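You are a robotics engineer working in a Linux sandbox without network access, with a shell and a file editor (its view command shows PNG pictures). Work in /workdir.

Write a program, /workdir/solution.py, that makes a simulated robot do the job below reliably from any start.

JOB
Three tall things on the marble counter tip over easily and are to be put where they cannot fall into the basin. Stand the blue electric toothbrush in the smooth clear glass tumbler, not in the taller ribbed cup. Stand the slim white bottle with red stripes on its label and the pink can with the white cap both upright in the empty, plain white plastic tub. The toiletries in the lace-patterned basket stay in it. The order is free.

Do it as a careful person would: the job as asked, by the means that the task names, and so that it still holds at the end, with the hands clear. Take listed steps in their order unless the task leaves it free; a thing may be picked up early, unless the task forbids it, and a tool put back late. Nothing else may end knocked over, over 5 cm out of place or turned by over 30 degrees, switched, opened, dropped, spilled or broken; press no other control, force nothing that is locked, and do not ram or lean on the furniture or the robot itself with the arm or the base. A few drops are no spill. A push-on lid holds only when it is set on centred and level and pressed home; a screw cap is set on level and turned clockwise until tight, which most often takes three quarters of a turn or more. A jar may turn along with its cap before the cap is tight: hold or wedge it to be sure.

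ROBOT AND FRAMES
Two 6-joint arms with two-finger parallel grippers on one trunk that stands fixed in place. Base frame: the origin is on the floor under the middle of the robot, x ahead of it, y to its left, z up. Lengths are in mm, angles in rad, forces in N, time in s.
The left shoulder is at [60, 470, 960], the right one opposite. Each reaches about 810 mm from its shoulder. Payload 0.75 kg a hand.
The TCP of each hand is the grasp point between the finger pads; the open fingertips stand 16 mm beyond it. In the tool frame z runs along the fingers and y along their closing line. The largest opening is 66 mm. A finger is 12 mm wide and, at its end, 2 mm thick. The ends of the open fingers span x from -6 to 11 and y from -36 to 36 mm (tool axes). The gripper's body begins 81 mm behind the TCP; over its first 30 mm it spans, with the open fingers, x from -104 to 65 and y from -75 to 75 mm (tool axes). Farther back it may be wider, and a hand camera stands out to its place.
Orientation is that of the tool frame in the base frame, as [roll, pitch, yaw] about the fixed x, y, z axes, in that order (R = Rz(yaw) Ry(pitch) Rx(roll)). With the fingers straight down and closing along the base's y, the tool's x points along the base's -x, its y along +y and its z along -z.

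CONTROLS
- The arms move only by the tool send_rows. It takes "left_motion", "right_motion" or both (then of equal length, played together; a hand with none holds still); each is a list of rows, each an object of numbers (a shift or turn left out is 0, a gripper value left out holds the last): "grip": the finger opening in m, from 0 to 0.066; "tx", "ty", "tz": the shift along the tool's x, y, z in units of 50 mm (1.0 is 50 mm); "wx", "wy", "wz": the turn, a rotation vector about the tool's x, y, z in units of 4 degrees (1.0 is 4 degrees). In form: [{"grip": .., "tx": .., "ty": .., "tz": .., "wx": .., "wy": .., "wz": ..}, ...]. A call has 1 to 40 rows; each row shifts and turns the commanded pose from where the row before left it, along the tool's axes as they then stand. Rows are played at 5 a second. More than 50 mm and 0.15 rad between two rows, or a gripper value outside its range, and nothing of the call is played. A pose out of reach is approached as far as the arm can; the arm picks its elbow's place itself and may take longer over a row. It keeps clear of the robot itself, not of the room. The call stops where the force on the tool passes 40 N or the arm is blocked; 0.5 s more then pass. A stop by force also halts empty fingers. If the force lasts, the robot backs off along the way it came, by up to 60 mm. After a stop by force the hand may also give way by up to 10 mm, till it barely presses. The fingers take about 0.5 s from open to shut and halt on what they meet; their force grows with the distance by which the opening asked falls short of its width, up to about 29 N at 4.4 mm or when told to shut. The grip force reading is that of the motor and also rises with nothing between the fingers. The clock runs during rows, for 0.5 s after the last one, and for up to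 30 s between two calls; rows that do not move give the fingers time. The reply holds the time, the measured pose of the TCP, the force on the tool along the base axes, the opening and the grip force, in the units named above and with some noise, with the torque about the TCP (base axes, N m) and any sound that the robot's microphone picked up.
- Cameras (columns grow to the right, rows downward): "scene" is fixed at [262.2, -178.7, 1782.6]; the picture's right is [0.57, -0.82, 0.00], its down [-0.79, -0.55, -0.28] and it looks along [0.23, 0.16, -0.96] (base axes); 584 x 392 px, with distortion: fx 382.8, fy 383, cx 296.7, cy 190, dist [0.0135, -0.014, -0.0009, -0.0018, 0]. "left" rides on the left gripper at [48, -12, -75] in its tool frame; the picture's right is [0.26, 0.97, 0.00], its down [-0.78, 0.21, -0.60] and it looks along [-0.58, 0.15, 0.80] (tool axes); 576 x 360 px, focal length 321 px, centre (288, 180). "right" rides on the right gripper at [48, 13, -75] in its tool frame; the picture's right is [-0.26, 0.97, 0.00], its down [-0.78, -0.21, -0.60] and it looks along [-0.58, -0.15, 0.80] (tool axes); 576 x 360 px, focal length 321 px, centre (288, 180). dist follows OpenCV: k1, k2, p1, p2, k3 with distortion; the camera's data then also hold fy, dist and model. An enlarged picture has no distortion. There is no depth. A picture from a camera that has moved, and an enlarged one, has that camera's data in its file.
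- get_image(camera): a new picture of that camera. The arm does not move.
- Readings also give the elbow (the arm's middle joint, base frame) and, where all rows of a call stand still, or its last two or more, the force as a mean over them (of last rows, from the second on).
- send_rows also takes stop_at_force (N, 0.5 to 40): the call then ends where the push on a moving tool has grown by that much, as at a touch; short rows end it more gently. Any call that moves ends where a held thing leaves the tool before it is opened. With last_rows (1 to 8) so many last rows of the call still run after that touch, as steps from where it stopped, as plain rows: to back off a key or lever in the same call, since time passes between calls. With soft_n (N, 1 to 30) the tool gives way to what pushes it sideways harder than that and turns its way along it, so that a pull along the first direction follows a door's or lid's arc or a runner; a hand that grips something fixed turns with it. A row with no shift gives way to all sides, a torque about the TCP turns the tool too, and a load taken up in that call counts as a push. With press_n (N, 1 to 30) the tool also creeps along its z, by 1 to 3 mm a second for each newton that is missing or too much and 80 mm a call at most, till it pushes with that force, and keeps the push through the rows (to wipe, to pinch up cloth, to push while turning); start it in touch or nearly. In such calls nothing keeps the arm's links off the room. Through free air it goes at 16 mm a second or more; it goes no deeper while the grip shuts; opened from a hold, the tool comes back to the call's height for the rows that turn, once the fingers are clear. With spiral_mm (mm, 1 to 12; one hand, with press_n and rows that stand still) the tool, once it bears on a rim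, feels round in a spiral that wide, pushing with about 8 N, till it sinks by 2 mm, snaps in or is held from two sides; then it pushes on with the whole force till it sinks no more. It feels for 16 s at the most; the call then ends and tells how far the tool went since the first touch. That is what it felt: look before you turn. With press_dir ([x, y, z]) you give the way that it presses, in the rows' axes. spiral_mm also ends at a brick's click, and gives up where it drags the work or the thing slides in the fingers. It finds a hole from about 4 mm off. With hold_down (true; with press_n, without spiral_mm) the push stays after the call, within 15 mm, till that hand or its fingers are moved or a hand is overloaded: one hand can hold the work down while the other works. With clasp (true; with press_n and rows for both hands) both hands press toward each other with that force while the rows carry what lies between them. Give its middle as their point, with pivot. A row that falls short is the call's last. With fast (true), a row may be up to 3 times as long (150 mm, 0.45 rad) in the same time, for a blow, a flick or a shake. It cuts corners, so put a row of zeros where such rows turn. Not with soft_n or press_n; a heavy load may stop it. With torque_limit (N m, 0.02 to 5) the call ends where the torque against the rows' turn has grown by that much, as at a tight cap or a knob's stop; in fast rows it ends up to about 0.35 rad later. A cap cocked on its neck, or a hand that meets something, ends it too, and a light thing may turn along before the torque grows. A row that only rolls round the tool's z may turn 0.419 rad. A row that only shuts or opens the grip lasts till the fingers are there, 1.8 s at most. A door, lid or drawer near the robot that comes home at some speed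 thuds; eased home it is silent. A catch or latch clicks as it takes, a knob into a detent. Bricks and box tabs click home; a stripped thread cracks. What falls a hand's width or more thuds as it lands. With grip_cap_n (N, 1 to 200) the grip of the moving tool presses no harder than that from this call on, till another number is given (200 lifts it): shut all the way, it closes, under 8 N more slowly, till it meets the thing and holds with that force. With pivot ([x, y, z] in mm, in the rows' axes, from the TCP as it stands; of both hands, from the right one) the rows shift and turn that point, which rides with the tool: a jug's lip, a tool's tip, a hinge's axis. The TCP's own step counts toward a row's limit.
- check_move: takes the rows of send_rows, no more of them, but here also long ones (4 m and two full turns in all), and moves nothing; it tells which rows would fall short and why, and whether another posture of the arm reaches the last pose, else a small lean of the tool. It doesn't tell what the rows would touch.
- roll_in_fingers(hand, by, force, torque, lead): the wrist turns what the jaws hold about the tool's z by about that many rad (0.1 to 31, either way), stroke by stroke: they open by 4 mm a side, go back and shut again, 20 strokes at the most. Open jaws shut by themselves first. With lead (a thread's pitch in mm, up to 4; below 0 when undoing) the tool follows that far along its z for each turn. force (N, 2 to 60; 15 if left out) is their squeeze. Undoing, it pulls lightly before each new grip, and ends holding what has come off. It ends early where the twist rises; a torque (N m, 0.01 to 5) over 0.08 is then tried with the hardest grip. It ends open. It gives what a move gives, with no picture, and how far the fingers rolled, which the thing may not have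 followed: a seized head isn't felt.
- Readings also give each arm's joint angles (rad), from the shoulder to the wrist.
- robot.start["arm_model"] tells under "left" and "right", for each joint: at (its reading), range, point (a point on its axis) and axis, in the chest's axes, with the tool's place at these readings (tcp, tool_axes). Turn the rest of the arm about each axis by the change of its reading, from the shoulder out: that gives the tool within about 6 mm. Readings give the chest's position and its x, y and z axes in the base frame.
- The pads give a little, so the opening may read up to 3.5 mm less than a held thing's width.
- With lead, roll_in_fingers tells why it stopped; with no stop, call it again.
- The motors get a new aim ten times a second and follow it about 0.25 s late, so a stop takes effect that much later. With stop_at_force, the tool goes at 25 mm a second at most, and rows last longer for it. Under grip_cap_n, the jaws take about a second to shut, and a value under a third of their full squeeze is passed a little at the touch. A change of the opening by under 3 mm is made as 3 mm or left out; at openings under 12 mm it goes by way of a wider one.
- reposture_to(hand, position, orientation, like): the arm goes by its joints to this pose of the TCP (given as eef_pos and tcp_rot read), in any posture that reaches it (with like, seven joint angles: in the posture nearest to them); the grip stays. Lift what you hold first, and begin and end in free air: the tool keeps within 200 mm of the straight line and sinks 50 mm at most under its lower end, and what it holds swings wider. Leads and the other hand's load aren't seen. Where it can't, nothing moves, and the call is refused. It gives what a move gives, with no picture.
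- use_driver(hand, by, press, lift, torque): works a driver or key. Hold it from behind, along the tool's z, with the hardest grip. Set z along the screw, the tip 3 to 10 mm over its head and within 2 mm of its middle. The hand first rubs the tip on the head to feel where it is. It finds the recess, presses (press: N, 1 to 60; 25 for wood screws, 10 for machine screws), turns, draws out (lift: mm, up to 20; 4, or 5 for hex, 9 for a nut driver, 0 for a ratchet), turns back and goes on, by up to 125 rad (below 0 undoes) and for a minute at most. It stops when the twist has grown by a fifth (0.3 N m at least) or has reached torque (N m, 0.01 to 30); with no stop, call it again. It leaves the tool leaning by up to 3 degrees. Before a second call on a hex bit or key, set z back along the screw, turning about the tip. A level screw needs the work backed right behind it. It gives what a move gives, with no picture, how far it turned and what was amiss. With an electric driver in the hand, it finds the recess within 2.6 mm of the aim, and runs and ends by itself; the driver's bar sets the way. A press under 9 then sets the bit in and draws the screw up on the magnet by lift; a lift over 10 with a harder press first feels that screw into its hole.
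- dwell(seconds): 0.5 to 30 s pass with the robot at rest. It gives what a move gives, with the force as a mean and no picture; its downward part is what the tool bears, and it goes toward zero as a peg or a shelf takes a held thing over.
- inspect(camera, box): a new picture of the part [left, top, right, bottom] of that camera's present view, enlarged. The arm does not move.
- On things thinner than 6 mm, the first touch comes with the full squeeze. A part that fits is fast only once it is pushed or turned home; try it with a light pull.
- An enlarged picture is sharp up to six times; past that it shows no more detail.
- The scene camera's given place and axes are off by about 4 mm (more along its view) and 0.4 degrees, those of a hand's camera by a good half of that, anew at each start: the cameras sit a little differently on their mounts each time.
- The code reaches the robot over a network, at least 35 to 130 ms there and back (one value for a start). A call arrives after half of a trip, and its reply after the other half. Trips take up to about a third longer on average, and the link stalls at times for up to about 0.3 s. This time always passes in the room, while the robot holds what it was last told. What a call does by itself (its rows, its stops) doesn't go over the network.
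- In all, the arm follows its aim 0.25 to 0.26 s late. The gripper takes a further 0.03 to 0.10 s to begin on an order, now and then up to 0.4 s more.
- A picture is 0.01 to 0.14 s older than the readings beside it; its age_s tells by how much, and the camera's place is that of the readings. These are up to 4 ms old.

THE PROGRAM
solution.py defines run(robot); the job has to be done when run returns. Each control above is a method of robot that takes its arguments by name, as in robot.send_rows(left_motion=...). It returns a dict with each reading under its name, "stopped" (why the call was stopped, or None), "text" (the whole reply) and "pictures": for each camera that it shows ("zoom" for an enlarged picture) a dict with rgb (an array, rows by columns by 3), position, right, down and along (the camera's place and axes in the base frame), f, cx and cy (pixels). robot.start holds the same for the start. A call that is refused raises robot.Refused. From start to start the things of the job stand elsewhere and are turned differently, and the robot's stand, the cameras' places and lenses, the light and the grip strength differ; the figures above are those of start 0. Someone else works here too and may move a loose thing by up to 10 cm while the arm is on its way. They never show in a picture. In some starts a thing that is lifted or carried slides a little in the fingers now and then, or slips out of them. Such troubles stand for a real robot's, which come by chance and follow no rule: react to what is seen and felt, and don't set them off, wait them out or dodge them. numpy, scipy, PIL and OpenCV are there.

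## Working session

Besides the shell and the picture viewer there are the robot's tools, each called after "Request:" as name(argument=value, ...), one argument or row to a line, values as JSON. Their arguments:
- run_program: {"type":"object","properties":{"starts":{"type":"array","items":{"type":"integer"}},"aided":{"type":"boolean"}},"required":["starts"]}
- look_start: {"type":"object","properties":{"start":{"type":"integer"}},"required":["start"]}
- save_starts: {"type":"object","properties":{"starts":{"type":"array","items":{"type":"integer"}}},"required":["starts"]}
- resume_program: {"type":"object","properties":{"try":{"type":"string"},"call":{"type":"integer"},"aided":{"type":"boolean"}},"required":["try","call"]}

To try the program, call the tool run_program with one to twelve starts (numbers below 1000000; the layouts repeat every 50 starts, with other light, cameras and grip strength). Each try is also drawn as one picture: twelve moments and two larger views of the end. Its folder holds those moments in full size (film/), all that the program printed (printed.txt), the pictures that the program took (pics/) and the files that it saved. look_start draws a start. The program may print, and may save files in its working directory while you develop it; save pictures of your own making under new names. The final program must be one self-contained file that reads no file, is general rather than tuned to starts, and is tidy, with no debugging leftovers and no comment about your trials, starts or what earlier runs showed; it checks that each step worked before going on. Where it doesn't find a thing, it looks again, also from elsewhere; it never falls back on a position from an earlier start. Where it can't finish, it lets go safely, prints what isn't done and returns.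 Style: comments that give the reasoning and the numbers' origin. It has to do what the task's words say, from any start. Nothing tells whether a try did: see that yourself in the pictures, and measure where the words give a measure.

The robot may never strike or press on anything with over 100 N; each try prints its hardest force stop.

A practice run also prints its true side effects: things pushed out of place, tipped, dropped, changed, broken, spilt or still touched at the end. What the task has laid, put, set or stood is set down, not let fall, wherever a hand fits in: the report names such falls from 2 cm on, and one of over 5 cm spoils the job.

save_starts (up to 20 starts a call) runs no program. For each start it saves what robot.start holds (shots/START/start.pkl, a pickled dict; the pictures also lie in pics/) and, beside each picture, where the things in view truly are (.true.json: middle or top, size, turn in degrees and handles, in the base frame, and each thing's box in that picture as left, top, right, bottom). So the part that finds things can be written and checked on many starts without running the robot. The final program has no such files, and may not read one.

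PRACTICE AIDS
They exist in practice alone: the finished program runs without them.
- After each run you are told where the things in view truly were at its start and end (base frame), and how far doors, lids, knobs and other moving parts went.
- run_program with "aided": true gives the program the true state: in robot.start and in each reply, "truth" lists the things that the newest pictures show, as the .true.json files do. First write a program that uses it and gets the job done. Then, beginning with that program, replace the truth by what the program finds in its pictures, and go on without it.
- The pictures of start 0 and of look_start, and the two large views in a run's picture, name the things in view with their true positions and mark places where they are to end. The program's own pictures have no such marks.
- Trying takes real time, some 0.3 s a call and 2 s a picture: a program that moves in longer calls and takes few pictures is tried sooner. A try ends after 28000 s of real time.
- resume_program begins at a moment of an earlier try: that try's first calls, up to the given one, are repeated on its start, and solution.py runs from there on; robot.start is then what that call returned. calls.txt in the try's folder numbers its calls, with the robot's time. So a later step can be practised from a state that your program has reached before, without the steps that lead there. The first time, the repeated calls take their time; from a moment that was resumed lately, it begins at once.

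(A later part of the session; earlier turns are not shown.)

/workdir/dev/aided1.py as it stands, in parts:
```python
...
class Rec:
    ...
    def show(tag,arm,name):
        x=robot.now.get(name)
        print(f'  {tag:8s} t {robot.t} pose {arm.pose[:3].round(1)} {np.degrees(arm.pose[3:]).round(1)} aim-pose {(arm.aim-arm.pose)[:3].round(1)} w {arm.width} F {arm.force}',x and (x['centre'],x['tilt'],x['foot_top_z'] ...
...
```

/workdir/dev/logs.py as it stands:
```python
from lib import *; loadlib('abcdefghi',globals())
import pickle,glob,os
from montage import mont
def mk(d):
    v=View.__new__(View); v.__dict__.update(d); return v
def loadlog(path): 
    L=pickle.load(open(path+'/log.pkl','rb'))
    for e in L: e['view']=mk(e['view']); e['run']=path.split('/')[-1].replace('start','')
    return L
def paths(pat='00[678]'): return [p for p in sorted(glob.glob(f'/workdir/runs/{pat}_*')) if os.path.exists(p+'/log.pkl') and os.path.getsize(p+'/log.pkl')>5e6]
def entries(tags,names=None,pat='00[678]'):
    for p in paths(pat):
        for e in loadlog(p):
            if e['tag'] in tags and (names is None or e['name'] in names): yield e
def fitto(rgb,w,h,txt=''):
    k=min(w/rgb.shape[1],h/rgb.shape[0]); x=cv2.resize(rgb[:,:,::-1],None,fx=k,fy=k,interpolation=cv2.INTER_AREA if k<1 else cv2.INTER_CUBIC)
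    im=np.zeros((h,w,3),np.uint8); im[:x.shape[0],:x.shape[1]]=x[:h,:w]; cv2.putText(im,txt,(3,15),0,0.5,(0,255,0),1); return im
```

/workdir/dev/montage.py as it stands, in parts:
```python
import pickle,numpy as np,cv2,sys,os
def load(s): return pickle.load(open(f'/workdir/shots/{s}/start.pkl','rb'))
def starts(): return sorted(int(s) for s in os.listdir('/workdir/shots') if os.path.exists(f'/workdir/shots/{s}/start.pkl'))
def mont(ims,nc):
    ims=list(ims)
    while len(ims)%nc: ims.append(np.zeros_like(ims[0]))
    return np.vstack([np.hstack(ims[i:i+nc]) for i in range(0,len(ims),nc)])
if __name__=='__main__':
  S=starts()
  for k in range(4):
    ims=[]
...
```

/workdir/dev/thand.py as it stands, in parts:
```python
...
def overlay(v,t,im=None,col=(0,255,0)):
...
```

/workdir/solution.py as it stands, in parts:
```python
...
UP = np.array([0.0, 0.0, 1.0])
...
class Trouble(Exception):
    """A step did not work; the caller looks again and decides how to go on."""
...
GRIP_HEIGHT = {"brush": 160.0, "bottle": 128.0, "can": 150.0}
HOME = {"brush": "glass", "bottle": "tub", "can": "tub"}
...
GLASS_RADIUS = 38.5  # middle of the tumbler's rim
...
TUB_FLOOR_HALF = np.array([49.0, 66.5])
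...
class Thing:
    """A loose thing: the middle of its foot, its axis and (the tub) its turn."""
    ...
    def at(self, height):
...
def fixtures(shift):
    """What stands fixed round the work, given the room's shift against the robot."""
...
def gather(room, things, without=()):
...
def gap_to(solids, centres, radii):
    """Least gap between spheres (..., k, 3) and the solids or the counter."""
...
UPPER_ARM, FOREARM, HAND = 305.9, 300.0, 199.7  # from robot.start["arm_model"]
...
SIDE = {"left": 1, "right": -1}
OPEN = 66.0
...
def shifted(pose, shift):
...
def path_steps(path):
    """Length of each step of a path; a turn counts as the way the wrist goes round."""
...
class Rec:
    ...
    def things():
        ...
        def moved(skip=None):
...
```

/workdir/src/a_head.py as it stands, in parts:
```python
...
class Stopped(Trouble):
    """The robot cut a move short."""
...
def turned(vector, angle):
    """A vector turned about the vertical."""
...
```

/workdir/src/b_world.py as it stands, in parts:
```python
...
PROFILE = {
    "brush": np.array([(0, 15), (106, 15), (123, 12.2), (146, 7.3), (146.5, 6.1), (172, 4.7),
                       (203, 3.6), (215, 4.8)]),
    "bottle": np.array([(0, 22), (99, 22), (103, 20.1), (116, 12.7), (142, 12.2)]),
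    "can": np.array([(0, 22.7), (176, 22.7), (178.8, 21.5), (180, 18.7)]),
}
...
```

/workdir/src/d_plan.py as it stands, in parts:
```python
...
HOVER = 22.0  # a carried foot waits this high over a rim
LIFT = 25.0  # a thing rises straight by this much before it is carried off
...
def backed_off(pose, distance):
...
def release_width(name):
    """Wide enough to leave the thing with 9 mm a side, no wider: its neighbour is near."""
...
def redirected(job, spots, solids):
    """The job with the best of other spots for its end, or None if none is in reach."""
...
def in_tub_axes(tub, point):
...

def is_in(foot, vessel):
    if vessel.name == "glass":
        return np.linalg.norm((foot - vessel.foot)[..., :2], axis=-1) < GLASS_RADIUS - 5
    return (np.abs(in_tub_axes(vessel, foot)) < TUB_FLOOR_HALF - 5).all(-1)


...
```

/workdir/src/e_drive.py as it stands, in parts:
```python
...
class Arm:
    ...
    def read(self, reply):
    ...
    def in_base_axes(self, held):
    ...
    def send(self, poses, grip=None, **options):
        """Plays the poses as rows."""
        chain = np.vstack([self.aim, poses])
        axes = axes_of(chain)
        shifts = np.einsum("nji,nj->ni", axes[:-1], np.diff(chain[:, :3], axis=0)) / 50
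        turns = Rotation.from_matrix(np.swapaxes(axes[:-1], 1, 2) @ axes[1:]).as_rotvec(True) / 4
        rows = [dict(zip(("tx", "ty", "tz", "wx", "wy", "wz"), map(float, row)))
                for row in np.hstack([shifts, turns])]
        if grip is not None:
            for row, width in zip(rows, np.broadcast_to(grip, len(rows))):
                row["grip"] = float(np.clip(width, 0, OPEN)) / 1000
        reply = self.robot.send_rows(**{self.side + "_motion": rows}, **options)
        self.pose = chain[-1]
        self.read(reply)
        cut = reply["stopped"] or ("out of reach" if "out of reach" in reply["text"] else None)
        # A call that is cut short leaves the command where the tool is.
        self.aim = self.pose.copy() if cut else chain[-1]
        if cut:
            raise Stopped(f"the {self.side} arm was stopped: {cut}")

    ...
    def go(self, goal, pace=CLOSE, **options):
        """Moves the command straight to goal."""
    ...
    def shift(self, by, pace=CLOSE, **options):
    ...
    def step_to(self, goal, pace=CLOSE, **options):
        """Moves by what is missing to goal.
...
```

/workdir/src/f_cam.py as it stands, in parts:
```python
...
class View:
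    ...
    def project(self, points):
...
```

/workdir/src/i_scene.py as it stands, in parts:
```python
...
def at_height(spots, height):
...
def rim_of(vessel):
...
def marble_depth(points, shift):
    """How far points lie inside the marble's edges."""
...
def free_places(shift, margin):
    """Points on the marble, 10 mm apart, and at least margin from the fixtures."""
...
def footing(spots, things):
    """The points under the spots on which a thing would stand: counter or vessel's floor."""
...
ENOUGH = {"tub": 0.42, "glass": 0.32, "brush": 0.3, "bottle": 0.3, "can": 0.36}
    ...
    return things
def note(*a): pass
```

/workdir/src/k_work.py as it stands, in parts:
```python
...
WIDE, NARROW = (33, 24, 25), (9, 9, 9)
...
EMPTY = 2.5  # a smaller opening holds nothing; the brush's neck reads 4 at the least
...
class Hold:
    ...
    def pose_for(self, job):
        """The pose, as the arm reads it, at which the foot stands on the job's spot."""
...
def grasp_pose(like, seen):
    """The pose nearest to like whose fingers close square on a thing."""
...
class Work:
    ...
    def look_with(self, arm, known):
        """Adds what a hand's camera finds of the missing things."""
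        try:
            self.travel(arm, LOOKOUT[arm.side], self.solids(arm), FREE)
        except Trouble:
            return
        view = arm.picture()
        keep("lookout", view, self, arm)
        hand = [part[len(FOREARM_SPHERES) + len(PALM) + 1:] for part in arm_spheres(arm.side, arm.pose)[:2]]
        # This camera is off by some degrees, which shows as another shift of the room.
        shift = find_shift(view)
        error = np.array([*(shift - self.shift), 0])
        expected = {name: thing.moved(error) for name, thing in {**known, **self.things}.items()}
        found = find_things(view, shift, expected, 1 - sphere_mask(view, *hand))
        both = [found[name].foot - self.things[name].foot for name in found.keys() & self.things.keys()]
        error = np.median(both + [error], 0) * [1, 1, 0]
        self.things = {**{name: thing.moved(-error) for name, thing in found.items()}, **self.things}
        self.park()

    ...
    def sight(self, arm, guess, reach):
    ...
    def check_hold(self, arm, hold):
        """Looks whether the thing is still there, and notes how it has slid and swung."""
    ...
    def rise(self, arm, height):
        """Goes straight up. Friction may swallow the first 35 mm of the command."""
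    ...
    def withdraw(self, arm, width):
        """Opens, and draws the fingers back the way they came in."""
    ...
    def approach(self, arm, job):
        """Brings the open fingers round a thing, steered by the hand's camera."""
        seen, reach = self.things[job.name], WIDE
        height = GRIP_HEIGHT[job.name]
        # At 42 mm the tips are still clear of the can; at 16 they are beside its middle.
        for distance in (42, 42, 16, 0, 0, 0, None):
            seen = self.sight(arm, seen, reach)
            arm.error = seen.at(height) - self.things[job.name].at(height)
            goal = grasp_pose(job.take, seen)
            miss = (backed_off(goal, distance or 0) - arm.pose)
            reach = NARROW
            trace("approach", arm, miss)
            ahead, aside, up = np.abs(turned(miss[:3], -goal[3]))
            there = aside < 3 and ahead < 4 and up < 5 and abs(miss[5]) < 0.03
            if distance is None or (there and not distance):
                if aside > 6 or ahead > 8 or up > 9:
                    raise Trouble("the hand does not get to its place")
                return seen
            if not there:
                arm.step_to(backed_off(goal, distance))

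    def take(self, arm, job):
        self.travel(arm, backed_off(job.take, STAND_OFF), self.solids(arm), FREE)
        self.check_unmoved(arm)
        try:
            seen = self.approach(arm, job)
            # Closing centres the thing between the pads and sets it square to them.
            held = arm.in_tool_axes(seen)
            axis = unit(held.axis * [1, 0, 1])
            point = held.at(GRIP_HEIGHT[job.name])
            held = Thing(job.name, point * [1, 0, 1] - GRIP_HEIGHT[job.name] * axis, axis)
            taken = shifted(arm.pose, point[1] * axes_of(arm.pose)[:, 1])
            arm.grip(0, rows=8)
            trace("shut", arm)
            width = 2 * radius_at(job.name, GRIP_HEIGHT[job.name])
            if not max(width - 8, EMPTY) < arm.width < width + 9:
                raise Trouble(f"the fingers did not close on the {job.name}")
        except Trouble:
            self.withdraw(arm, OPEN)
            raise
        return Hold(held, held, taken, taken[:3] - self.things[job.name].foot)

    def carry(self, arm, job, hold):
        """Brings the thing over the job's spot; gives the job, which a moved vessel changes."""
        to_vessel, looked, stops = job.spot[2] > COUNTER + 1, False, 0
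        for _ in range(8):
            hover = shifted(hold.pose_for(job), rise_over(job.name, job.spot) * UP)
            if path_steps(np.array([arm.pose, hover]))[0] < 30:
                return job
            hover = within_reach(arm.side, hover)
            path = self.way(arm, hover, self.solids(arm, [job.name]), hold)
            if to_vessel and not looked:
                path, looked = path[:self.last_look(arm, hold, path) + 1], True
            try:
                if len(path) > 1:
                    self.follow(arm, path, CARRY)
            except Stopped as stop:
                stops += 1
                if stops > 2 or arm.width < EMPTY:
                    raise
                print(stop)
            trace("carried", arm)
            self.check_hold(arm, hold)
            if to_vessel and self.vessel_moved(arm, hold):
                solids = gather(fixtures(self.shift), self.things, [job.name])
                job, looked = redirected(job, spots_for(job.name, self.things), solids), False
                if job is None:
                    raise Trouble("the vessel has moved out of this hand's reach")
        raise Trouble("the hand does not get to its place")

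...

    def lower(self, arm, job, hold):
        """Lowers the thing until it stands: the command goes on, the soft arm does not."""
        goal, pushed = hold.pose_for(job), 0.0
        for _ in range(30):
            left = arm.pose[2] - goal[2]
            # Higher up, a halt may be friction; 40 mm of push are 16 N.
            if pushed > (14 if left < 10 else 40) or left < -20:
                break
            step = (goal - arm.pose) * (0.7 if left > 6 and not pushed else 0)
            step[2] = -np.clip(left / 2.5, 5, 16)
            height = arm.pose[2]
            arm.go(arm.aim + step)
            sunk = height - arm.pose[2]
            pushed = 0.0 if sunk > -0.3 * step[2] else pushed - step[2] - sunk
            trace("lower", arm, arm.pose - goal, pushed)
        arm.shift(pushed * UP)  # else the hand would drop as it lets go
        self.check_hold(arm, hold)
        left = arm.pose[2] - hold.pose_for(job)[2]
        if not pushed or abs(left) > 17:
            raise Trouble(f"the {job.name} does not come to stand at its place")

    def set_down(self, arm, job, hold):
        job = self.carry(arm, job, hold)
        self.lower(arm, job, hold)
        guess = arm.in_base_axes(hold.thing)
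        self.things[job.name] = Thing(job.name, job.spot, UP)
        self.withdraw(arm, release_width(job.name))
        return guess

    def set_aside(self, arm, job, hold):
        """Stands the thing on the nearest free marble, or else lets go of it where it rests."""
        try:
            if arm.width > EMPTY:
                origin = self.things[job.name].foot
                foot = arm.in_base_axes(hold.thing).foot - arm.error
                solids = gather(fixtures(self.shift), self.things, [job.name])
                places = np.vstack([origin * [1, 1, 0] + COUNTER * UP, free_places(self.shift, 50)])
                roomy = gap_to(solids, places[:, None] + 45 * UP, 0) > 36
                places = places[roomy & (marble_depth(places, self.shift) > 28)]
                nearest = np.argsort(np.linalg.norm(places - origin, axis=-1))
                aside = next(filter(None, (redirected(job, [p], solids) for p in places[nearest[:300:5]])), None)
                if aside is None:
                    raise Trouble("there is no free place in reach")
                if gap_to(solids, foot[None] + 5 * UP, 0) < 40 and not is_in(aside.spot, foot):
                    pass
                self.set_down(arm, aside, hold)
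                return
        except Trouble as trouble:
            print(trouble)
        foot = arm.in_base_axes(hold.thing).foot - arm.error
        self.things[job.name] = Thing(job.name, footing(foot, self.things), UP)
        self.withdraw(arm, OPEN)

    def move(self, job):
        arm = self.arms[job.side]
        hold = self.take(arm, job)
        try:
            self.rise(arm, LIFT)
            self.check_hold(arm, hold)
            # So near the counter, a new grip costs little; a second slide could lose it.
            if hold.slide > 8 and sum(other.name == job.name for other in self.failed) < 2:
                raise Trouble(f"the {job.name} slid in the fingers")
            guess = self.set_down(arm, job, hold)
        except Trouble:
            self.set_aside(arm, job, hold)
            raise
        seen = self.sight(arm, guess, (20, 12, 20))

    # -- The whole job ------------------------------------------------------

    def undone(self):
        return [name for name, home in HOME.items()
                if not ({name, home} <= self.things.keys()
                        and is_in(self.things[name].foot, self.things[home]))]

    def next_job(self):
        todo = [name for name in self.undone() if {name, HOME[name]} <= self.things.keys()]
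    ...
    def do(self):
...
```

```bash
cd /workdir; python - <<'E'
import re
p='src/k_work.py'; s=open(p).read()
def rep(a,b):
    global s
    assert s.count(a)==1,(s.count(a),a)
    s=s.replace(a,b)
i=s.index('        seen, reach = self.things[job.name], WIDE'); j=s.index('    def take(self')
s=s[:i]+'''        seen, height = self.things[job.name], GRIP_HEIGHT[job.name]
        for count in range(9):
            seen = self.sight(arm, seen, NARROW if count else WIDE)
            arm.error = seen.at(height) - self.things[job.name].at(height)
            goal = grasp_pose(job.take, seen)
            miss = goal - arm.pose
            trace("approach", arm, miss)
            ahead, aside, up = np.abs(turned(miss[:3], -goal[3]))
            # Friction may not let the hand come to rest any nearer: in time, less will do.
            if max(ahead / 4, aside / 3, up / 5, abs(miss[5]) / 0.03) < (1 if count < 6 else 2):
                return seen
            # At 42 mm the tips are still clear of the can; at 16 they are beside its middle.
            distance = 42 if ahead > 52 or (ahead > 28 and aside > 5) else 16 if ahead > 28 else 0
            arm.step_to(backed_off(goal, distance))
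        raise Trouble("the hand does not get to its place")

'''+s[j:]
rep('''            if path_steps(np.array([arm.pose, hover]))[0] < 30:
                return job
            hover = within_reach(arm.side, hover)
''','''            miss = hover - arm.pose
            # Over a vessel it must be high enough to move sideways; else any height will do.
            if np.linalg.norm(miss * [1, 1, to_vessel, HAND, HAND, HAND]) < 30:
                return job
''')
i=s.index('    def set_down(self'); j=s.index('    # -- The whole job')
s=s[:i]+'''    def set_down(self, arm, job, hold):
        """Carries the thing to its spot, stands it there and looks whether it stays."""
        job = self.carry(arm, job, hold)
        self.lower(arm, job, hold)
        guess = arm.in_base_axes(hold.thing)
        self.things[job.name] = Thing(job.name, job.spot, UP)
        self.withdraw(arm, release_width(job.name))
        return guess

    def aside(self, job):
        """The job with the free marble nearest to the thing's old place for its end."""
        origin = at_height(self.things[job.name].foot, 0)
        solids = gather(fixtures(self.shift), self.things, [job.name])
        if gap_to(solids, origin[None] + 45 * UP, 0) > 26:
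            return replace(job, put=shifted(job.take, origin - self.things[job.name].foot))
        places = free_places(self.shift, 50)
        places = places[(gap_to(solids, places[:, None] + 45 * UP, 0) > 40)
                        & (marble_depth(places, self.shift) > 40)]
        for place in places[np.argsort(np.linalg.norm(places - origin, axis=-1))[:400:5]]:
            if other := redirected(job, [place], solids):
                return other
        raise Trouble("there is no free place in reach")

    def give_up(self, arm, job, hold):
        """Stands the thing on free marble, or else lowers it till it rests, and lets go."""
        try:
            if arm.width > EMPTY:
                foot = arm.in_base_axes(hold.thing).foot - arm.error
                vessel = self.things[HOME[job.name]]
                under_hover = rim_of(vessel)[0, 0, 2] + HOVER - foot[2]
                if under_hover > 0 and is_in(foot, vessel, margin=-30):
                    self.rise(arm, under_hover)
                return self.set_down(arm, self.aside(job), hold)
        except Trouble as trouble:
            print(trouble)
        foot = arm.in_base_axes(hold.thing).foot - arm.error
        self.things[job.name] = Thing(job.name, footing(foot, self.things), UP)
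        if arm.width > EMPTY:
            self.sink(arm, shifted(arm.pose, self.things[job.name].foot - foot))
        self.withdraw(arm, OPEN)

    def move(self, job):
        arm = self.arms[job.side]
        hold = self.take(arm, job)
        try:
            self.rise(arm, LIFT)
            self.check_hold(arm, hold)
            # So near the counter, a new grip costs little; a second slide could lose it.
            if hold.slide > 8 and sum(other.name == job.name for other in self.failed) < 2:
                raise Trouble(f"the {job.name} slid in the fingers")
            guess = self.set_down(arm, job, hold)
        except Trouble as trouble:
            note("TROUBLE " + str(trouble), 0, None)
            self.give_up(arm, job, hold)
            raise
        seen = self.sight(arm, guess, (20, 12, 20))
        self.things[job.name] = self.things[job.name].moved((seen.foot - guess.foot) * [1, 1, 0])

'''+s[j:]
i=s.index('    def lower(self'); j=s.index('    def set_down(self')
s=s[:i]+'''    def sink(self, arm, goal):
        """Goes down to goal or beyond, till the command goes on and the soft arm does not."""
        pushed = 0.0
        for _ in range(30):
            left = arm.pose[2] - goal[2]
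            # Higher up, a halt may be friction; 40 mm of push are 16 N.
            if pushed > (14 if left < 10 else 40) or left < -20:
                break
            step = (goal - arm.pose) * (0.7 if left > 6 and not pushed else 0)
            step[2] = -np.clip(left / 2.5, 5, 16)
            height = arm.pose[2]
            arm.go(arm.aim + step)
            sunk = height - arm.pose[2]
            pushed = 0.0 if sunk > -0.3 * step[2] else pushed - step[2] - sunk
            trace("lower", arm, arm.pose - goal, pushed)
        if pushed:
            arm.shift(pushed * UP)  # else the hand would drop as it lets go
        return pushed > 0

    def lower(self, arm, job, hold):
        borne = self.sink(arm, hold.pose_for(job))
        self.check_hold(arm, hold)
        if not borne or abs(arm.pose[2] - hold.pose_for(job)[2]) > 17:
            raise Trouble(f"the {job.name} does not come to stand at its place")

'''+s[j:]
open(p,'w').write(s)

p='src/d_plan.py'; s=open(p).read()
rep('''def is_in(foot, vessel):
    if vessel.name == "glass":
        return np.linalg.norm((foot - vessel.foot)[..., :2], axis=-1) < GLASS_RADIUS - 5
    return (np.abs(in_tub_axes(vessel, foot)) < TUB_FLOOR_HALF - 5).all(-1)
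''','''def is_in(foot, vessel, margin=5):
    if vessel.name == "glass":
        return np.linalg.norm((foot - vessel.foot)[..., :2], axis=-1) < GLASS_RADIUS - margin
    return (np.abs(in_tub_axes(vessel, foot)) < TUB_FLOOR_HALF - margin).all(-1)
''')
open(p,'w').write(s)

p='src/e_drive.py'; s=open(p).read()
rep('''        reply = self.robot.send_rows(**{self.side + "_motion": rows}, **options)
''','''        try:
            reply = self.robot.send_rows(**{self.side + "_motion": rows}, **options)
        except self.robot.Refused as refusal:
            raise Stopped(f"a move of the {self.side} arm was refused: {refusal}") from None
''')
open(p,'w').write(s)

p='src/i_scene.py'; s=open(p).read()
rep('def note(*a): pass\n','\n\n')
open(p,'w').write(s)
E
cat > dev/hooks.py <<'E'


# ---- development hooks ----
import pickle, builtins, time, traceback
NAMES={'electric toothbrush':'brush','colour developer bottle':'bottle','hair mousse can':'can','white plastic tub':'tub','tooth glass':'glass'}
OUT=[]; LOG=[]; SHORT=[]; REC=[None]
class Rec:
    def __init__(s,r): s.r=r; s.start=r.start; s.Refused=r.Refused; s.T={}; s.t=0; s.n=0; s.F={}; s.note(r.start)
    def note(s,rep):
        s.now={}; s.t=rep.get('t') or s.t
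        for k in SIDE:
            if k+'_wrist_force' in rep: s.F[k]=rep[k+'_wrist_force']
        for x in rep.get('truth') or []:
            if x['name']=='tooth glass' and 'top' in x: x={**x,'centre':[*x['top'][:2],941.],'foot_top_z':[x['top'][2]-12,987.],'tilt':0}
            if 'foot_top_z' in x: s.T[NAMES.get(x['name'],x['name'])]=x; s.now[NAMES.get(x['name'],x['name'])]=x
    def __getattr__(s,n):
        def f(**k):
            rep=getattr(s.r,n)(**k); s.n+=1; s.note(rep)
            if rep.get('stopped'): OUT.append(f'   STOP {rep["stopped"]}')
            for l in rep['text'].split('\n'):
                if 'sound' in l or 'reach' in l or 'heard' in l: OUT.append('   TXT '+l); SHORT.append(f'{s.n}:'+l[:60])
            return rep
        return f
def _f(x):
    if isinstance(x,Thing): return f'{x.name}@{x.foot.round(1)} ax{np.degrees(x.axis[:2]).round(1)}'+(f' yaw{np.degrees(x.yaw):.0f}' if x.name=='tub' else '')
    if isinstance(x,np.ndarray): return str((x*([1,1,1,57.3,57.3,57.3] if x.shape==(6,) else 1)).round(1))
    if isinstance(x,(float,np.floating)): return f'{x:.2f}'
    return str(x)
def _truth(name):
    x=REC[0].now.get(name)
    return f' T{x["centre"]} tilt {x["tilt"]} z{x["foot_top_z"]}' if x else ''
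CUR=[None]
def print(*a): s=' '.join(map(str,a)); OUT.append('PRINT '+s); SHORT.append(f'{REC[0].n}:'+s)
def note(tag,*a):
    if tag.startswith('JOB'): CUR[0]=tag.split()[1]
    OUT.append(f'{tag} '+' '.join(_f(x) for x in a if x is not None)+_truth(tag if tag in ENOUGH else CUR[0]))
def trace(tag,arm,*a):
    OUT.append(f'  {REC[0].n} t{REC[0].t} {tag:8s} {_f(arm.pose)} lead{_f((arm.aim-arm.pose)[:3])} w{arm.width} F{REC[0].F[arm.side]} '+' '.join(map(_f,a))+_truth(CUR[0]))
def keep(tag,view,work,arm=None,seen=None):
    d={k:view.__dict__[k] for k in ('rgb','position','axes','f','centre','size')}
    th=lambda t:(t.name,t.foot.copy(),t.axis.copy(),t.yaw)
    LOG.append(dict(tag=tag,n=REC[0].n,name=CUR[0],view=d,truth={k:dict(v) for k,v in REC[0].T.items()},now=list(REC[0].now),side=arm and arm.side,poses={s:a.pose.copy() for s,a in work.arms.items()},width=arm and arm.width,error=arm and arm.error.copy(),shift=work.shift,things={k:th(t) for k,t in work.things.items()},seen=seen and th(seen)))
_run=run
def run(robot):
    np.set_printoptions(suppress=True,linewidth=200)
    REC[0]=robot=Rec(robot); t0=time.process_time()
    try:
        if 'before' in globals(): before(robot)
        _run(robot)
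    except Exception:
        OUT.append(traceback.format_exc()); SHORT.append(traceback.format_exc()[-500:])
    finally:
        pickle.dump(LOG,open('log.pkl','wb')); open('trace.txt','w').write('\n'.join(OUT))
        builtins.print(f'cpu {time.process_time()-t0:.0f}',' | '.join(SHORT)[:900])
E
cat > dev/build.py <<'E'
import sys,glob,re
s=''.join(open(f).read() for f in sorted(glob.glob('/workdir/src/[a-z]_*.py')))
if sys.argv[1]=='final':
    s=re.sub(r'(?m)^ *(note|keep|trace)\(.*\n','',s)
    s=s.replace('except Trouble as trouble:\n            self.give_up','except Trouble:\n            self.give_up')
else:
    s+=open('/workdir/dev/hooks.py').read()
    for extra in sys.argv[2:]: s+=open('/workdir/dev/'+extra).read()
compile(s,'solution.py','exec')
open('/workdir/solution.py','w').write(s); print(len(s.splitlines()),'lines')
E
cat > dev/lib.py <<'E'
import glob
def src(parts): return ''.join(open(f).read() for f in sorted(glob.glob('/workdir/src/[a-z]_*.py')) if f.split('/')[-1][0] in parts)
def loadlib(parts,g):
    for k in ('note','keep','trace'): g.setdefault(k,lambda *a:None)
    exec(compile(src(parts),'lib','exec'),g)
E
python dev/build.py dev; python -m pyflakes solution.py 2>&1 | head; cat dev/tplan.py
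```

```text
1655 lines
python3.13: No module named pyflakes
from lib import *; loadlib('abcd',globals())
from geo import *
import time,sys
DY={7:0,8:0,9:0,13:50,14:0,15:0,20:50,22:-50,25:50,26:0,28:-50,30:-100,34:0}
GL={2:(596,-186),7:(585,-153),8:(547,-199),10:(586,-276),15:(594,-184),26:(560,-150),28:(600,-240)}
def layout(s):
    t=truth(s); dy=t['hair gel tube']['centre'][1]-64 if 'hair gel tube' in t else DY[s]
    th={k:Thing(k,np.array([*(t[k]['centre'][:2] if k in t else GL[s]),895.]),UP,np.radians(t[k]['yaw']) if k=='tub' else 0.) for k in N.values()}
    return dy,th
if __name__=='__main__':
  for s in [int(a) for a in sys.argv[1:]] or starts():
    dy,things=layout(s); room=fixtures([0,dy]); todo=list(HOME); out=f'{s:2d}'
    t0=time.time()
    while todo:
        J=plan(todo,room,things)
        if not J: out+=' NONE '+str(todo); break
        j=J[0]; sol=gather(room,things,[j.name]); al=gather(room,things)
        g1=min(clearance(j.side,backed_off(j.take,d),sol)[0] for d in (0,25,50,75)); g2=min(clearance(j.side,backed_off(j.put,d),sol,release_width(j.name))[0] for d in (0,25,50,75))
        R=axes_of(j.take); held=Thing(j.name,R.T@(-GRIP_HEIGHT[j.name]*UP),R.T@UP)
        r1=route(j.side,PARK[j.side],backed_off(j.take,STAND_OFF),al)[1]
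        h=HOME[j.name]
        r2=route(j.side,shifted(j.take,LIFT*UP),shifted(j.put,(RIM[h]-FLOOR[h]+HOVER)*UP),sol,46,load_spheres(held),False)[1]
        things[j.name]=Thing(j.name,j.put[:3]-GRIP_HEIGHT[j.name]*UP,UP)
        r3=route(j.side,backed_off(j.put,STAND_OFF),PARK[j.side],gather(room,things))[1]
        out+=f' | {j.name:6s} {j.side[0]} p{np.degrees(j.take[4]):.0f} y{np.degrees(j.take[3]):4.0f}{np.degrees(j.put[3]):4.0f} g{g1:3.0f}{g2:3.0f} r{r1:3.0f}{r2:3.0f}{r3:3.0f}'
        todo.remove(j.name)
    print(out,f'{time.time()-t0:.0f}s',flush=True)
```

```bash
cd /workdir/dev; (timeout 1500 python tplan.py > /tmp/tplan.txt 2>&1 &) ; sleep 1; echo started
```

```text
started
```

Request:
run_program(
  starts=[0,1,3,10],
  aided=true,
)

```text
start 0: the program ran to its end; ended at 24 s after 14 calls; force stops 0; side effects: none; picture: runs/009_start0/film.png
truly, at the start (base frame, mm): electric toothbrush middle [409.0, -196.0, 1002.0], turned 86.0 degrees; tooth glass top [593.0, -194.0, 907.0], turned 0.0 degrees; colour developer bottle middle [572.0, 104.0, 966.0], turned 161.0 degrees; white plastic tub top [436.0, -54.0, 899.0], turned -110.0 degrees; hair mousse can middle [630.0, -105.0, 985.0], turned 41.0 degrees; electric toothbrush head middle [421.0, -197.0, 1103.0], turned to -0.0 degrees (shut 0.0, open 360.0); white plastic tub middle [436.0, -54.0, 934.0], turned -110.0 degrees; tooth glass middle [593.0, -194.0, 941.0], turned 0.0 degrees; hair gel tube middle [712.0, 64.0, 1015.0], turned -135.0 degrees; deodorant stick middle [714.0, 143.0, 985.0], turned -110.0 degrees
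truly, at the end (base frame, mm): electric toothbrush middle [409.0, -196.0, 1002.0], turned 86.0 degrees; tooth glass top [593.0, -194.0, 907.0], turned 0.0 degrees; colour developer bottle middle [572.0, 104.0, 966.0], turned 161.0 degrees; white plastic tub top [436.0, -54.0, 899.0], turned -110.0 degrees; hair mousse can middle [630.0, -105.0, 985.0], turned 41.0 degrees; deodorant stick middle [714.0, 143.0, 985.0], turned -110.0 degrees; white plastic tub middle [436.0, -54.0, 934.0], turned -110.0 degrees; hair gel tube middle [712.0, 64.0, 1015.0], turned -135.0 degrees; dental floss card middle [719.0, 208.0, 968.0], turned -95.0 degrees; body foam can middle [763.0, 100.0, 1003.0], turned -110.0 degrees; lace pattern basket middle [750.0, 142.0, 959.0], turned 173.0 degrees; mouthwash bottle middle [766.0, 175.0, 1001.0], turned -100.0 degrees; herb tonic bottle middle [757.0, 35.0, 979.0], turned -110.0 degrees; electric toothbrush head middle [421.0, -197.0, 1103.0], turned to -0.0 degrees (shut 0.0, open 360.0); deodorant can middle [783.0, 241.0, 971.0], turned -100.0 degrees; tooth glass middle [593.0, -194.0, 941.0], turned 0.0 degrees
truly, parts that move: electric toothbrush head turns from 0 (shut) to 360 (open) degrees: -0 at the start, -0 to -0 on the way, -0 at the end
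cpu 12 en = self.approach(arm, job)
  File "solution.py", line 1404, in approach
    seen = self.sight(arm, seen, NARROW if count else WIDE)
  File "solution.py", line 1308, in sight
    view = arm.picture()
  File "solution.py", line 529, in picture
    self.read(reply)
    ~~~~~~~~~^^^^^^^
  File "solution.py", line 523, in read
    axes = Rotation.from_euler("xyz", reply[self.side + "_tcp_rot"]).as_matrix()
                                      ~~~~~^^^^^^^^^^^^^^^^^^^^^^^^
KeyError: 'left_tcp_rot'

start 1: the program ran to its end; ended at 27 s after 14 calls; force stops 0; side effects: none; picture: runs/009_start1/film.png
truly, at the start (base frame, mm): electric toothbrush middle [427.0, -193.0, 1002.0], turned -39.0 degrees; tooth glass top [554.0, -197.0, 907.0], turned -71.0 degrees; colour developer bottle middle [537.0, 179.0, 966.0], turned -51.0 degrees; white plastic tub top [475.0, -22.0, 899.0], turned -72.0 degrees; hair mousse can middle [680.0, -154.0, 985.0], turned 167.0 degrees; white plastic tub middle [475.0, -22.0, 934.0], turned -72.0 degrees; electric toothbrush head middle [419.0, -203.0, 1103.0], turned to -0.0 degrees (shut 0.0, open 360.0); electric toothbrush button middle [415.0, -208.0, 985.0], slid to -0.0 (shut 0.0, open 4.0); tooth glass middle [554.0, -197.0, 941.0], turned -71.0 degrees; hair gel tube middle [712.0, 64.0, 1015.0], turned -135.0 degrees
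truly, at the end (base frame, mm): electric toothbrush middle [427.0, -193.0, 1002.0], turned -39.0 degrees; tooth glass top [554.0, -197.0, 907.0], turned -71.0 degrees; colour developer bottle middle [537.0, 179.0, 966.0], turned -51.0 degrees; white plastic tub top [475.0, -22.0, 899.0], turned -72.0 degrees; hair mousse can middle [680.0, -154.0, 985.0], turned 167.0 degrees; white plastic tub middle [475.0, -22.0, 934.0], turned -72.0 degrees; deodorant stick middle [714.0, 143.0, 985.0], turned -110.0 degrees; dental floss card middle [719.0, 208.0, 968.0], turned -95.0 degrees; hair gel tube middle [712.0, 64.0, 1015.0], turned -135.0 degrees; electric toothbrush head middle [419.0, -203.0, 1103.0], turned to -0.0 degrees (shut 0.0, open 360.0); lace pattern basket middle [750.0, 142.0, 959.0], turned 173.0 degrees; mouthwash bottle middle [766.0, 175.0, 1001.0], turned -100.0 degrees; body foam can middle [763.0, 100.0, 1003.0], turned -110.0 degrees; electric toothbrush button middle [415.0, -208.0, 985.0], slid to -0.0 (shut 0.0, open 4.0); deodorant can middle [783.0, 241.0, 971.0], turned -100.0 degrees; herb tonic bottle middle [757.0, 35.0, 979.0], turned -110.0 degrees
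truly, parts that move: electric toothbrush head turns from 0 (shut) to 360 (open) degrees: -0 at the start, -0 to -0 on the way, -0 at the end; electric toothbrush button slides from 0 (shut) to 4 (open) mm: -0 at the start, -0 to -0 on the way, -0 at the end
cpu 12 en = self.approach(arm, job)
  File "solution.py", line 1404, in approach
    seen = self.sight(arm, seen, NARROW if count else WIDE)
  File "solution.py", line 1308, in sight
    view = arm.picture()
  File "solution.py", line 529, in picture
    self.read(reply)
    ~~~~~~~~~^^^^^^^
  File "solution.py", line 523, in read
    axes = Rotation.from_euler("xyz", reply[self.side + "_tcp_rot"]).as_matrix()
                                      ~~~~~^^^^^^^^^^^^^^^^^^^^^^^^
KeyError: 'left_tcp_rot'

start 3: the program ran to its end; ended at 27 s after 14 calls; force stops 0; side effects: none; picture: runs/009_start3/film.png
truly, at the start (base frame, mm): electric toothbrush middle [501.0, -188.0, 1002.0], turned 62.0 degrees; tooth glass top [594.0, -190.0, 907.0], turned 47.0 degrees; colour developer bottle middle [603.0, 161.0, 966.0], turned -61.0 degrees; white plastic tub top [479.0, -26.0, 899.0], turned -27.0 degrees; hair mousse can middle [650.0, -74.0, 985.0], turned 89.0 degrees; white plastic tub middle [479.0, -26.0, 934.0], turned -27.0 degrees; washing machine half load key middle [181.0, -779.0, 768.0], slid to -0.0 (shut 0.0, open 4.0); electric toothbrush head middle [512.0, -194.0, 1103.0], turned to -0.0 degrees (shut 0.0, open 360.0); hair gel tube middle [712.0, 64.0, 1015.0], turned -135.0 degrees; tooth glass middle [594.0, -190.0, 941.0], turned 47.0 degrees; deodorant stick middle [714.0, 143.0, 985.0], turned -110.0 degrees
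truly, at the end (base frame, mm): electric toothbrush middle [501.0, -188.0, 1002.0], turned 62.0 degrees; tooth glass top [594.0, -190.0, 907.0], turned 47.0 degrees; colour developer bottle middle [603.0, 161.0, 966.0], turned -61.0 degrees; white plastic tub top [479.0, -26.0, 899.0], turned -27.0 degrees; hair mousse can middle [650.0, -74.0, 985.0], turned 89.0 degrees; electric toothbrush head middle [512.0, -194.0, 1103.0], turned to -0.0 degrees (shut 0.0, open 360.0); tooth glass middle [594.0, -190.0, 941.0], turned 47.0 degrees; white plastic tub middle [479.0, -26.0, 934.0], turned -27.0 degrees; ribbed rinse cup middle [794.0, -188.0, 958.0], turned 180.0 degrees; hair gel tube middle [712.0, 64.0, 1015.0], turned -135.0 degrees; basin hot tap middle [755.0, -388.0, 959.0], turned to 0.0 degrees (shut 0.0, open 180.0); herb tonic bottle middle [757.0, 35.0, 979.0], turned -110.0 degrees; hair wax tin middle [804.0, -105.0, 923.0], turned -120.0 degrees; basin plug middle [515.0, -465.0, 748.0], slid to 8.0 (shut 0.0, open 8.0)
truly, parts that move: washing machine half load key slides from 0 (shut) to 4 (open) mm: -0 at the start, -0 to -0 on the way, -0 at the end; electric toothbrush head turns from 0 (shut) to 360 (open) degrees: -0 at the start, -0 to -0 on the way, -0 at the end; electric toothbrush button slides from 0 (shut) to 4 (open) mm: -0 at the start, -0 to -0 on the way, -0 at the end; basin hot tap turns from 0 (shut) to 180 (open) degrees: 0 at the start, 0 to 0 on the way, 0 at the end; basin plug slides from 0 (shut) to 8 (open) mm: 8 at the start, 8 to 8 on the way, 8 at the end
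cpu 12 n = self.approach(arm, job)
  File "solution.py", line 1404, in approach
    seen = self.sight(arm, seen, NARROW if count else WIDE)
  File "solution.py", line 1308, in sight
    view = arm.picture()
  File "solution.py", line 529, in picture
    self.read(reply)
    ~~~~~~~~~^^^^^^^
  File "solution.py", line 523, in read
    axes = Rotation.from_euler("xyz", reply[self.side + "_tcp_rot"]).as_matrix()
                                      ~~~~~^^^^^^^^^^^^^^^^^^^^^^^^
KeyError: 'right_tcp_rot'

start 10: the program ran to its end; ended at 49 s after 24 calls; force stops 0; side effects: none; picture: runs/009_start10/film.png
truly, at the start (base frame, mm): electric toothbrush middle [464.0, -299.0, 1002.0], turned -52.0 degrees; tooth glass top [586.0, -276.0, 907.0], turned 0.0 degrees; colour developer bottle middle [536.0, 133.0, 966.0], turned -48.0 degrees; white plastic tub top [469.0, -150.0, 899.0], turned -1.0 degrees; hair mousse can middle [715.0, -178.0, 985.0], turned -105.0 degrees; white plastic tub middle [469.0, -150.0, 934.0], turned -1.0 degrees; washing machine power key middle [222.0, -879.0, 768.0], slid to -0.0 (shut 0.0, open 4.0); electric toothbrush head middle [455.0, -306.0, 1103.0], turned to -0.0 degrees (shut 0.0, open 360.0); electric toothbrush button middle [449.0, -311.0, 985.0], slid to -0.0 (shut 0.0, open 4.0); deodorant stick middle [714.0, 43.0, 985.0], turned -110.0 degrees; hair gel tube middle [712.0, -36.0, 1015.0], turned -135.0 degrees
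truly, at the end (base frame, mm): electric toothbrush middle [464.0, -299.0, 1002.0], turned -52.0 degrees; tooth glass top [586.0, -276.0, 907.0], turned 0.0 degrees; colour developer bottle middle [536.0, 133.0, 966.0], turned -48.0 degrees; hair mousse can middle [715.0, -178.0, 985.0], turned -105.0 degrees; hair gel tube middle [712.0, -36.0, 1015.0], turned -135.0 degrees; tooth glass middle [586.0, -276.0, 941.0], turned 0.0 degrees; herb tonic bottle middle [757.0, -65.0, 979.0], turned -110.0 degrees; white plastic tub middle [469.0, -150.0, 934.0], turned -1.0 degrees; body foam can middle [763.0, 0.0, 1003.0], turned -110.0 degrees; hair wax tin middle [804.0, -205.0, 923.0], turned -120.0 degrees; ribbed rinse cup middle [794.0, -288.0, 958.0], turned -180.0 degrees; electric toothbrush head middle [455.0, -306.0, 1103.0], turned to -0.0 degrees (shut 0.0, open 360.0); deodorant stick middle [714.0, 43.0, 985.0], turned -110.0 degrees; electric toothbrush button middle [449.0, -311.0, 985.0], slid to -0.0 (shut 0.0, open 4.0); lace pattern basket middle [750.0, 42.0, 959.0], turned 173.0 degrees; mouthwash bottle middle [766.0, 75.0, 1001.0], turned -100.0 degrees
truly, parts that move: washing machine power key slides from 0 (shut) to 4 (open) mm: -0 at the start, -0 to -0 on the way, -0 at the end; electric toothbrush head turns from 0 (shut) to 360 (open) degrees: -0 at the start, -0 to -0 on the way, -0 at the end; electric toothbrush button slides from 0 (shut) to 4 (open) mm: -0 at the start, -0 to -0 on the way, -0 at the end
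cpu 25 13:the tub moved; looking again | n = self.approach(arm, job)
  File "solution.py", line 1404, in approach
    seen = self.sight(arm, seen, NARROW if count else WIDE)
  File "solution.py", line 1308, in sight
    view = arm.picture()
  File "solution.py", line 529, in picture
    self.read(reply)
    ~~~~~~~~~^^^^^^^
  File "solution.py", line 523, in read
    axes = Rotation.from_euler("xyz", reply[self.side + "_tcp_rot"]).as_matrix()
                                      ~~~~~^^^^^^^^^^^^^^^^^^^^^^^^
KeyError: 'right_tcp_rot'
```

```bash
cd /workdir; cat runs/009_start10/trace.txt | head -40 | cut -c1-200; cat /tmp/tplan.txt; python - <<'E'
import pickle
d=pickle.load(open('/workdir/shots/0/start.pkl','rb')); print(d.keys()); print({k:v for k,v in d['pictures']['left'].items() if k!='rgb'})
E
```

```text
tub 0.66 tub@[ 465.  -156.4  895. ] ax[0. 0.] yaw179 T[469.0, -150.0, 934.0] tilt 0 z[895.0, 973.0]
glass 0.74 glass@[ 584.2 -279.1  895. ] ax[0. 0.] T[586.0, -276.0, 941.0] tilt 0 z[895.0, 987.0]
can 0.83 can@[ 712.5 -180.7  895. ] ax[0. 0.] T[715.0, -178.0, 985.0] tilt 0 z[895.0, 1075.0]
bottle 0.44 bottle@[532.5 129.7 895. ] ax[0. 0.] T[536.0, 133.0, 966.0] tilt 0 z[895.0, 1037.0]
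brush 0.42 brush@[ 455.7 -305.3  895. ] ax[0. 0.] T[464.0, -299.0, 1002.0] tilt 0 z[895.0, 1110.0]
JOB can right 0.48 [ 712.5 -180.7 1035. ] [-7.5 18. ] [ 478.7 -188.  1039. ] -7.50 T[715.0, -178.0, 985.0] tilt 0 z[895.0, 1075.0]
way 40.12 [226.9  40.1] T[715.0, -178.0, 985.0] tilt 0 z[895.0, 1075.0]
tub 0.49 tub@[493.3 164.  895. ] ax[0. 0.] yaw-2 T[469.0, -150.0, 934.0] tilt 0 z[895.0, 973.0]
glass 0.76 glass@[ 584.2 -278.9  895. ] ax[0. 0.] T[586.0, -276.0, 941.0] tilt 0 z[895.0, 987.0]
can 0.96 can@[ 712.1 -180.7  895. ] ax[0. 0.] T[715.0, -178.0, 985.0] tilt 0 z[895.0, 1075.0]
bottle 0.56 bottle@[531.7 127.6 899. ] ax[0. 0.] T[536.0, 133.0, 966.0] tilt 0 z[895.0, 1037.0]
brush 0.52 brush@[ 463.3 -302.7  895. ] ax[0. 0.] T[464.0, -299.0, 1002.0] tilt 0 z[895.0, 1110.0]
PRINT the tub moved; looking again
way 45.91 [ 45.9 217.9] T[715.0, -178.0, 985.0] tilt 0 z[895.0, 1075.0]
tub 0.66 tub@[ 468.9 -152.3  895. ] ax[0. 0.] yaw-1 T[469.0, -150.0, 934.0] tilt 0 z[895.0, 973.0]
glass 0.76 glass@[ 584.2 -279.   895. ] ax[0. 0.] T[586.0, -276.0, 941.0] tilt 0 z[895.0, 987.0]
can 0.95 can@[ 712.5 -180.7  895. ] ax[0. 0.] T[715.0, -178.0, 985.0] tilt 0 z[895.0, 1075.0]
bottle 0.55 bottle@[532.3 129.7 895. ] ax[0. 0.] T[536.0, 133.0, 966.0] tilt 0 z[895.0, 1037.0]
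brush 0.51 brush@[ 463.3 -302.9  895. ] ax[0. 0.] T[464.0, -299.0, 1002.0] tilt 0 z[895.0, 1110.0]
JOB can right 0.51 [ 712.5 -180.7 1035. ] [ 0. 12.] [ 482.6 -184.  1039. ] 0.00 T[715.0, -178.0, 985.0] tilt 0 z[895.0, 1075.0]
way 25.81 [225.5  25.8] T[715.0, -178.0, 985.0] tilt 0 z[895.0, 1075.0]
tub 0.50 tub@[ 466.5 -152.2  895. ] ax[0. 0.] yaw181 T[469.0, -150.0, 934.0] tilt 0 z[895.0, 973.0]
glass 0.73 glass@[ 584.2 -279.   895. ] ax[0. 0.] T[586.0, -276.0, 941.0] tilt 0 z[895.0, 987.0]
can 0.95 can@[ 712.3 -180.8  895. ] ax[0. 0.] T[715.0, -178.0, 985.0] tilt 0 z[895.0, 1075.0]
bottle 0.56 bottle@[532.2 129.7 895. ] ax[0. 0.] T[536.0, 133.0, 966.0] tilt 0 z[895.0, 1037.0]
brush 0.53 brush@[ 463.4 -302.7  895. ] ax[0. 0.] T[464.0, -299.0, 1002.0] tilt 0 z[895.0, 1110.0]
Traceback (most recent call last):
  File "solution.py", line 1650, in run
    _run(robot)
    ~~~~^^^^^^^
  File "solution.py", line 1601, in run
    Work(robot).do()
    ~~~~~~~~~~~~~~^^
  File "solution.py", line 1591, in do
    self.move(job)
    ~~~~~~~~~^^^^^
  File "solution.py", line 1548, in move
    hold = self.take(arm, job)
  File "solution.py", line 1422, in take
    seen = self.approach(arm, job)
10 | can    r p18 y   0   0 g 16 32 r 39 18 44 | brush  r p30 y  60  60 g 74 63 r 47 26 47 | bottle l p18 y  22 -38 g 39 18 r 51 19 51 3s
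11 | bottle l p24 y  15 -30 g 49 30 r 52 19 52 | can    r p18 y  60  60 g 30 30 r 42 18 44 | brush  r p30 y  53  53 g 64 67 r 47 26 47 2s
12 | brush  r p30 y   0  -7 g 70 67 r 47 26 47 | can    r p30 y   7   7 g 44 48 r 44 18 44 | bottle l p18 y  -0 -30 g 55 33 r 51 19 51 3s
13 | brush  r p30 y  75  60 g 67 67 r 47 26 47 | can    l p18 y -22 -15 g 36 32 r 36 18 44 | bottle l p54 y -15 -53 g 47 32 r 53 19 53 3s
14 | bottle l p30 y  -0 -15 g 43 42 r 54 19 54 | can    r p24 y  68  90 g 25 27 r 37 18 42 | brush  r p30 y  82  75 g 75 64 r 47 26 47 3s
15 | brush  r p30 y   7   0 g 69 66 r 47 26 47 | bottle l p30 y  22 -15 g 40 35 r 54 19 54 | can    r p24 y   7  22 g 21 44 r 43 18 44 2s
16 | brush  r p18 y   7   7 g 65 63 r 47 20 47 | can    l p30 y -15 -30 g 41 49 r 44 18 44 | bottle l p42 y   7 -22 g 53 37 r 54 19 54 3s
17 | brush  r p30 y   0  -7 g 74 67 r 47 26 47 | can    r p24 y  15   7 g 36 40 r 44 18 44 | bottle l p30 y   7 -15 g 54 33 r 54 19 54 3s
18 | bottle l p18 y  15 -38 g 50 17 r 51 19 51 | can    r p18 y  60  60 g 12 25 r 22 18 44 | brush  r p30 y  60  53 g 55 67 r 47 20 47 2s
19 | can    l p18 y -22  -7 g 24 29 r 39 18 44 | brush  r p30 y  15   7 g 71 67 r 47 26 47 | bottle l p24 y  22  15 g 37 22 r 43 19 52 3s
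20 | bottle l p36 y  -7 -15 g 40 40 r 54 19 54 | can    r p24 y  45  30 g 13 36 r 20 18 44 | brush  r p18 y   7   7 g 63 63 r 47 26 47 2s
21 | bottle l p30 y  38 -22 g 21 40 r 54 19 54 | can    r p24 y  38   0 g 23 19 r 34 18 44 | brush  r p30 y  75  60 g 80 67 r 47 26 47 2s
22 | brush  r p30 y   0 -22 g 88 67 r 47 26 47 | can    r p24 y  -7   0 g 29 38 r 44 18 44 | bottle l p24 y  -7 -30 g 44 34 r 52 19 52 3s
24 | can    r p30 y  15 -15 g 26 32 r 39 18 44 | brush  r p30 y  68  60 g 79 67 r 47 26 47 | bottle l p18 y  15 -22 g 27 32 r 51 19 51 2s
25 | can    r p18 y  45  90 g 25 14 r 44 18 20 | brush  r p30 y   0  -7 g 74 66 r 47 26 47 | bottle l p48 y -30 -45 g 50 37 r 50 19 53 2s
26 | can    r p18 y  53  15 g 17 32 r 18 18 44 | brush  r p30 y  60  60 g 58 67 r 47 24 47 | bottle l p36 y  22 -30 g 43 27 r 54 19 54 2s
27 | can    l p24 y -22 -15 g 29 39 r 29 18 44 | brush  r p30 y  15  15 g 78 67 r 47 26 47 | bottle l p42 y  -0 -15 g 36 37 r 54 19 54 2s
28 | can    r p18 y   0   7 g 28 31 r 36 18 44 | brush  r p30 y  53  53 g 92 67 r 47 26 47 | bottle l p12 y   7 -22 g 56 24 r 50 19 50 2s
29 | can    r p36 y  22  -7 g 25 23 r 36 18 44 | brush  r p30 y  68  60 g 72 64 r 47 26 47 | bottle l p24 y  -0 -22 g 64 35 r 52 19 52 2s
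30 | can    r p24 y  45  60 g 17 29 r 44 18 41 | brush  r p30 y  -7 -30 g 82 67 r 47 26 47 | bottle r p30 y  22   7 g 53 27 r 54 19 54 2s
31 | brush  r p30 y  22   7 g 75 67 r 47 16 47 | can    l p18 y -22 -15 g 28 32 r 39 18 44 | bottle l p48 y  -0 -45 g 37 27 r 49 19 53 2s
32 | bottle l p24 y  -7 -30 g 46 26 r 52 19 52 | brush  r p30 y   0  -7 g 66 67 r 47 26 47 | can    l p24 y  -7 -22 g 33 43 r 44 18 44 2s
33 | brush  r p30 y  68  60 g 61 47 r 47 19 47 | bottle l p30 y -15 -22 g 36 40 r 54 19 54 | can    r p42 y  15  38 g 29 37 r 41 18 44 3s
34 | bottle l p30 y  -7 -30 g 44 35 r 54 19 54 | can    r p24 y  22   0 g 25 36 r 38 18 44 | brush  r p30 y  82  68 g 76 61 r 47 26 47 2s
35 | can    r p18 y  45   0 g 17 32 r 30 18 44 | brush  r p30 y  68  60 g 84 67 r 47 26 47 | bottle l p42 y   7 -45 g 42 24 r 54 19 54 2s
dict_keys(['stopped', 'text', 't', 'left_eef_pos', 'left_tcp_rot', 'left_wrist_force', 'left_ft_torque', 'left_grip_width', 'left_finger_force', 'left_joint angles', 'left_elbow', 'right_eef_pos', 'right_tcp_rot', 'right_wrist_force', 'right_ft_torque', 'right_grip_width', 'right_finger_force', 'right_joint angles', 'right_elbow', 'chest position', 'chest axes', 'pictures', 'arm_model'])
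{'position': array([ 240.2,   29.1, 1169.5]), 'right': array([-0.2562,  0.9665,  0.0155]), 'down': array([0.7785, 0.1968, 0.596 ]), 'along': array([ 0.573 ,  0.1648, -0.8029]), 'f': 321.3, 'cx': 288.0, 'cy': 180.0, 'age_s': 0.045}
```

```bash
cd /workdir/dev; cat > show.py <<'E'
from logs import *
from thand import overlay
import sys
def T(t): return Thing(*t)
def draw(e,crop=None):
    v=e['view']; im=v.rgb.copy()
    if e['seen'] is not None: return overlay(v,T(e['seen']),im)
    for k,t in e['things'].items():
        t=T(t)
        if k in PROFILE: overlay(v,t,im)
        else:
            for p in v.project(rim_of(t))[0]: cv2.circle(im,tuple((p*8).astype(int)),6,(0,255,0),-1,cv2.LINE_AA,3)
    return im
if __name__=='__main__':
    L=loadlog('/workdir/runs/'+sys.argv[1])
    if len(sys.argv)==2:
        print(' '.join(f"{i}:{e['tag']}({e['n']})" for i,e in enumerate(L))); sys.exit()
    idx=[int(a) for a in sys.argv[2:]]; hand=L[idx[0]]['tag'] in ('sight','held','lookout')
    w,h=(576,360) if hand else (800,640)
    ims=[fitto(np.ascontiguousarray(draw(L[i])[::-1,::-1]) if L[i]['tag'] in('sight','held','lookout') else draw(L[i]),w,h,f"{i} {L[i]['tag']}") for i in idx]
    cv2.imwrite('/tmp/show.png',mont(ims,min(len(ims),3 if hand else 2)))
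E
python show.py 009_start10; python show.py 009_start10 0 1 2 3; python - <<'E'
import sys; sys.path.insert(0,'/workdir/dev')
from logs import *
for e in loadlog('/workdir/runs/009_start10'): print(e['view'].rgb.shape,e['view'].f,e['view'].centre,e['shift'])
E
```

```text
0:survey(8) 1:pre_scene(13) 2:survey(18) 3:pre_scene(23)
(771, 779, 3) 1060.7 [293.27772911 372.9869178 ] [   1.85923452 -103.24799509]
(761, 786, 3) 1106.8 [276.73712458 345.14635544] [   1.85923452 -103.24799509]
(761, 786, 3) 1106.8 [276.73712458 345.14635544] [   1.85923452 -103.24799509]
(761, 786, 3) 1106.8 [276.73712458 345.14635544] [   1.85923452 -103.24799509]
```

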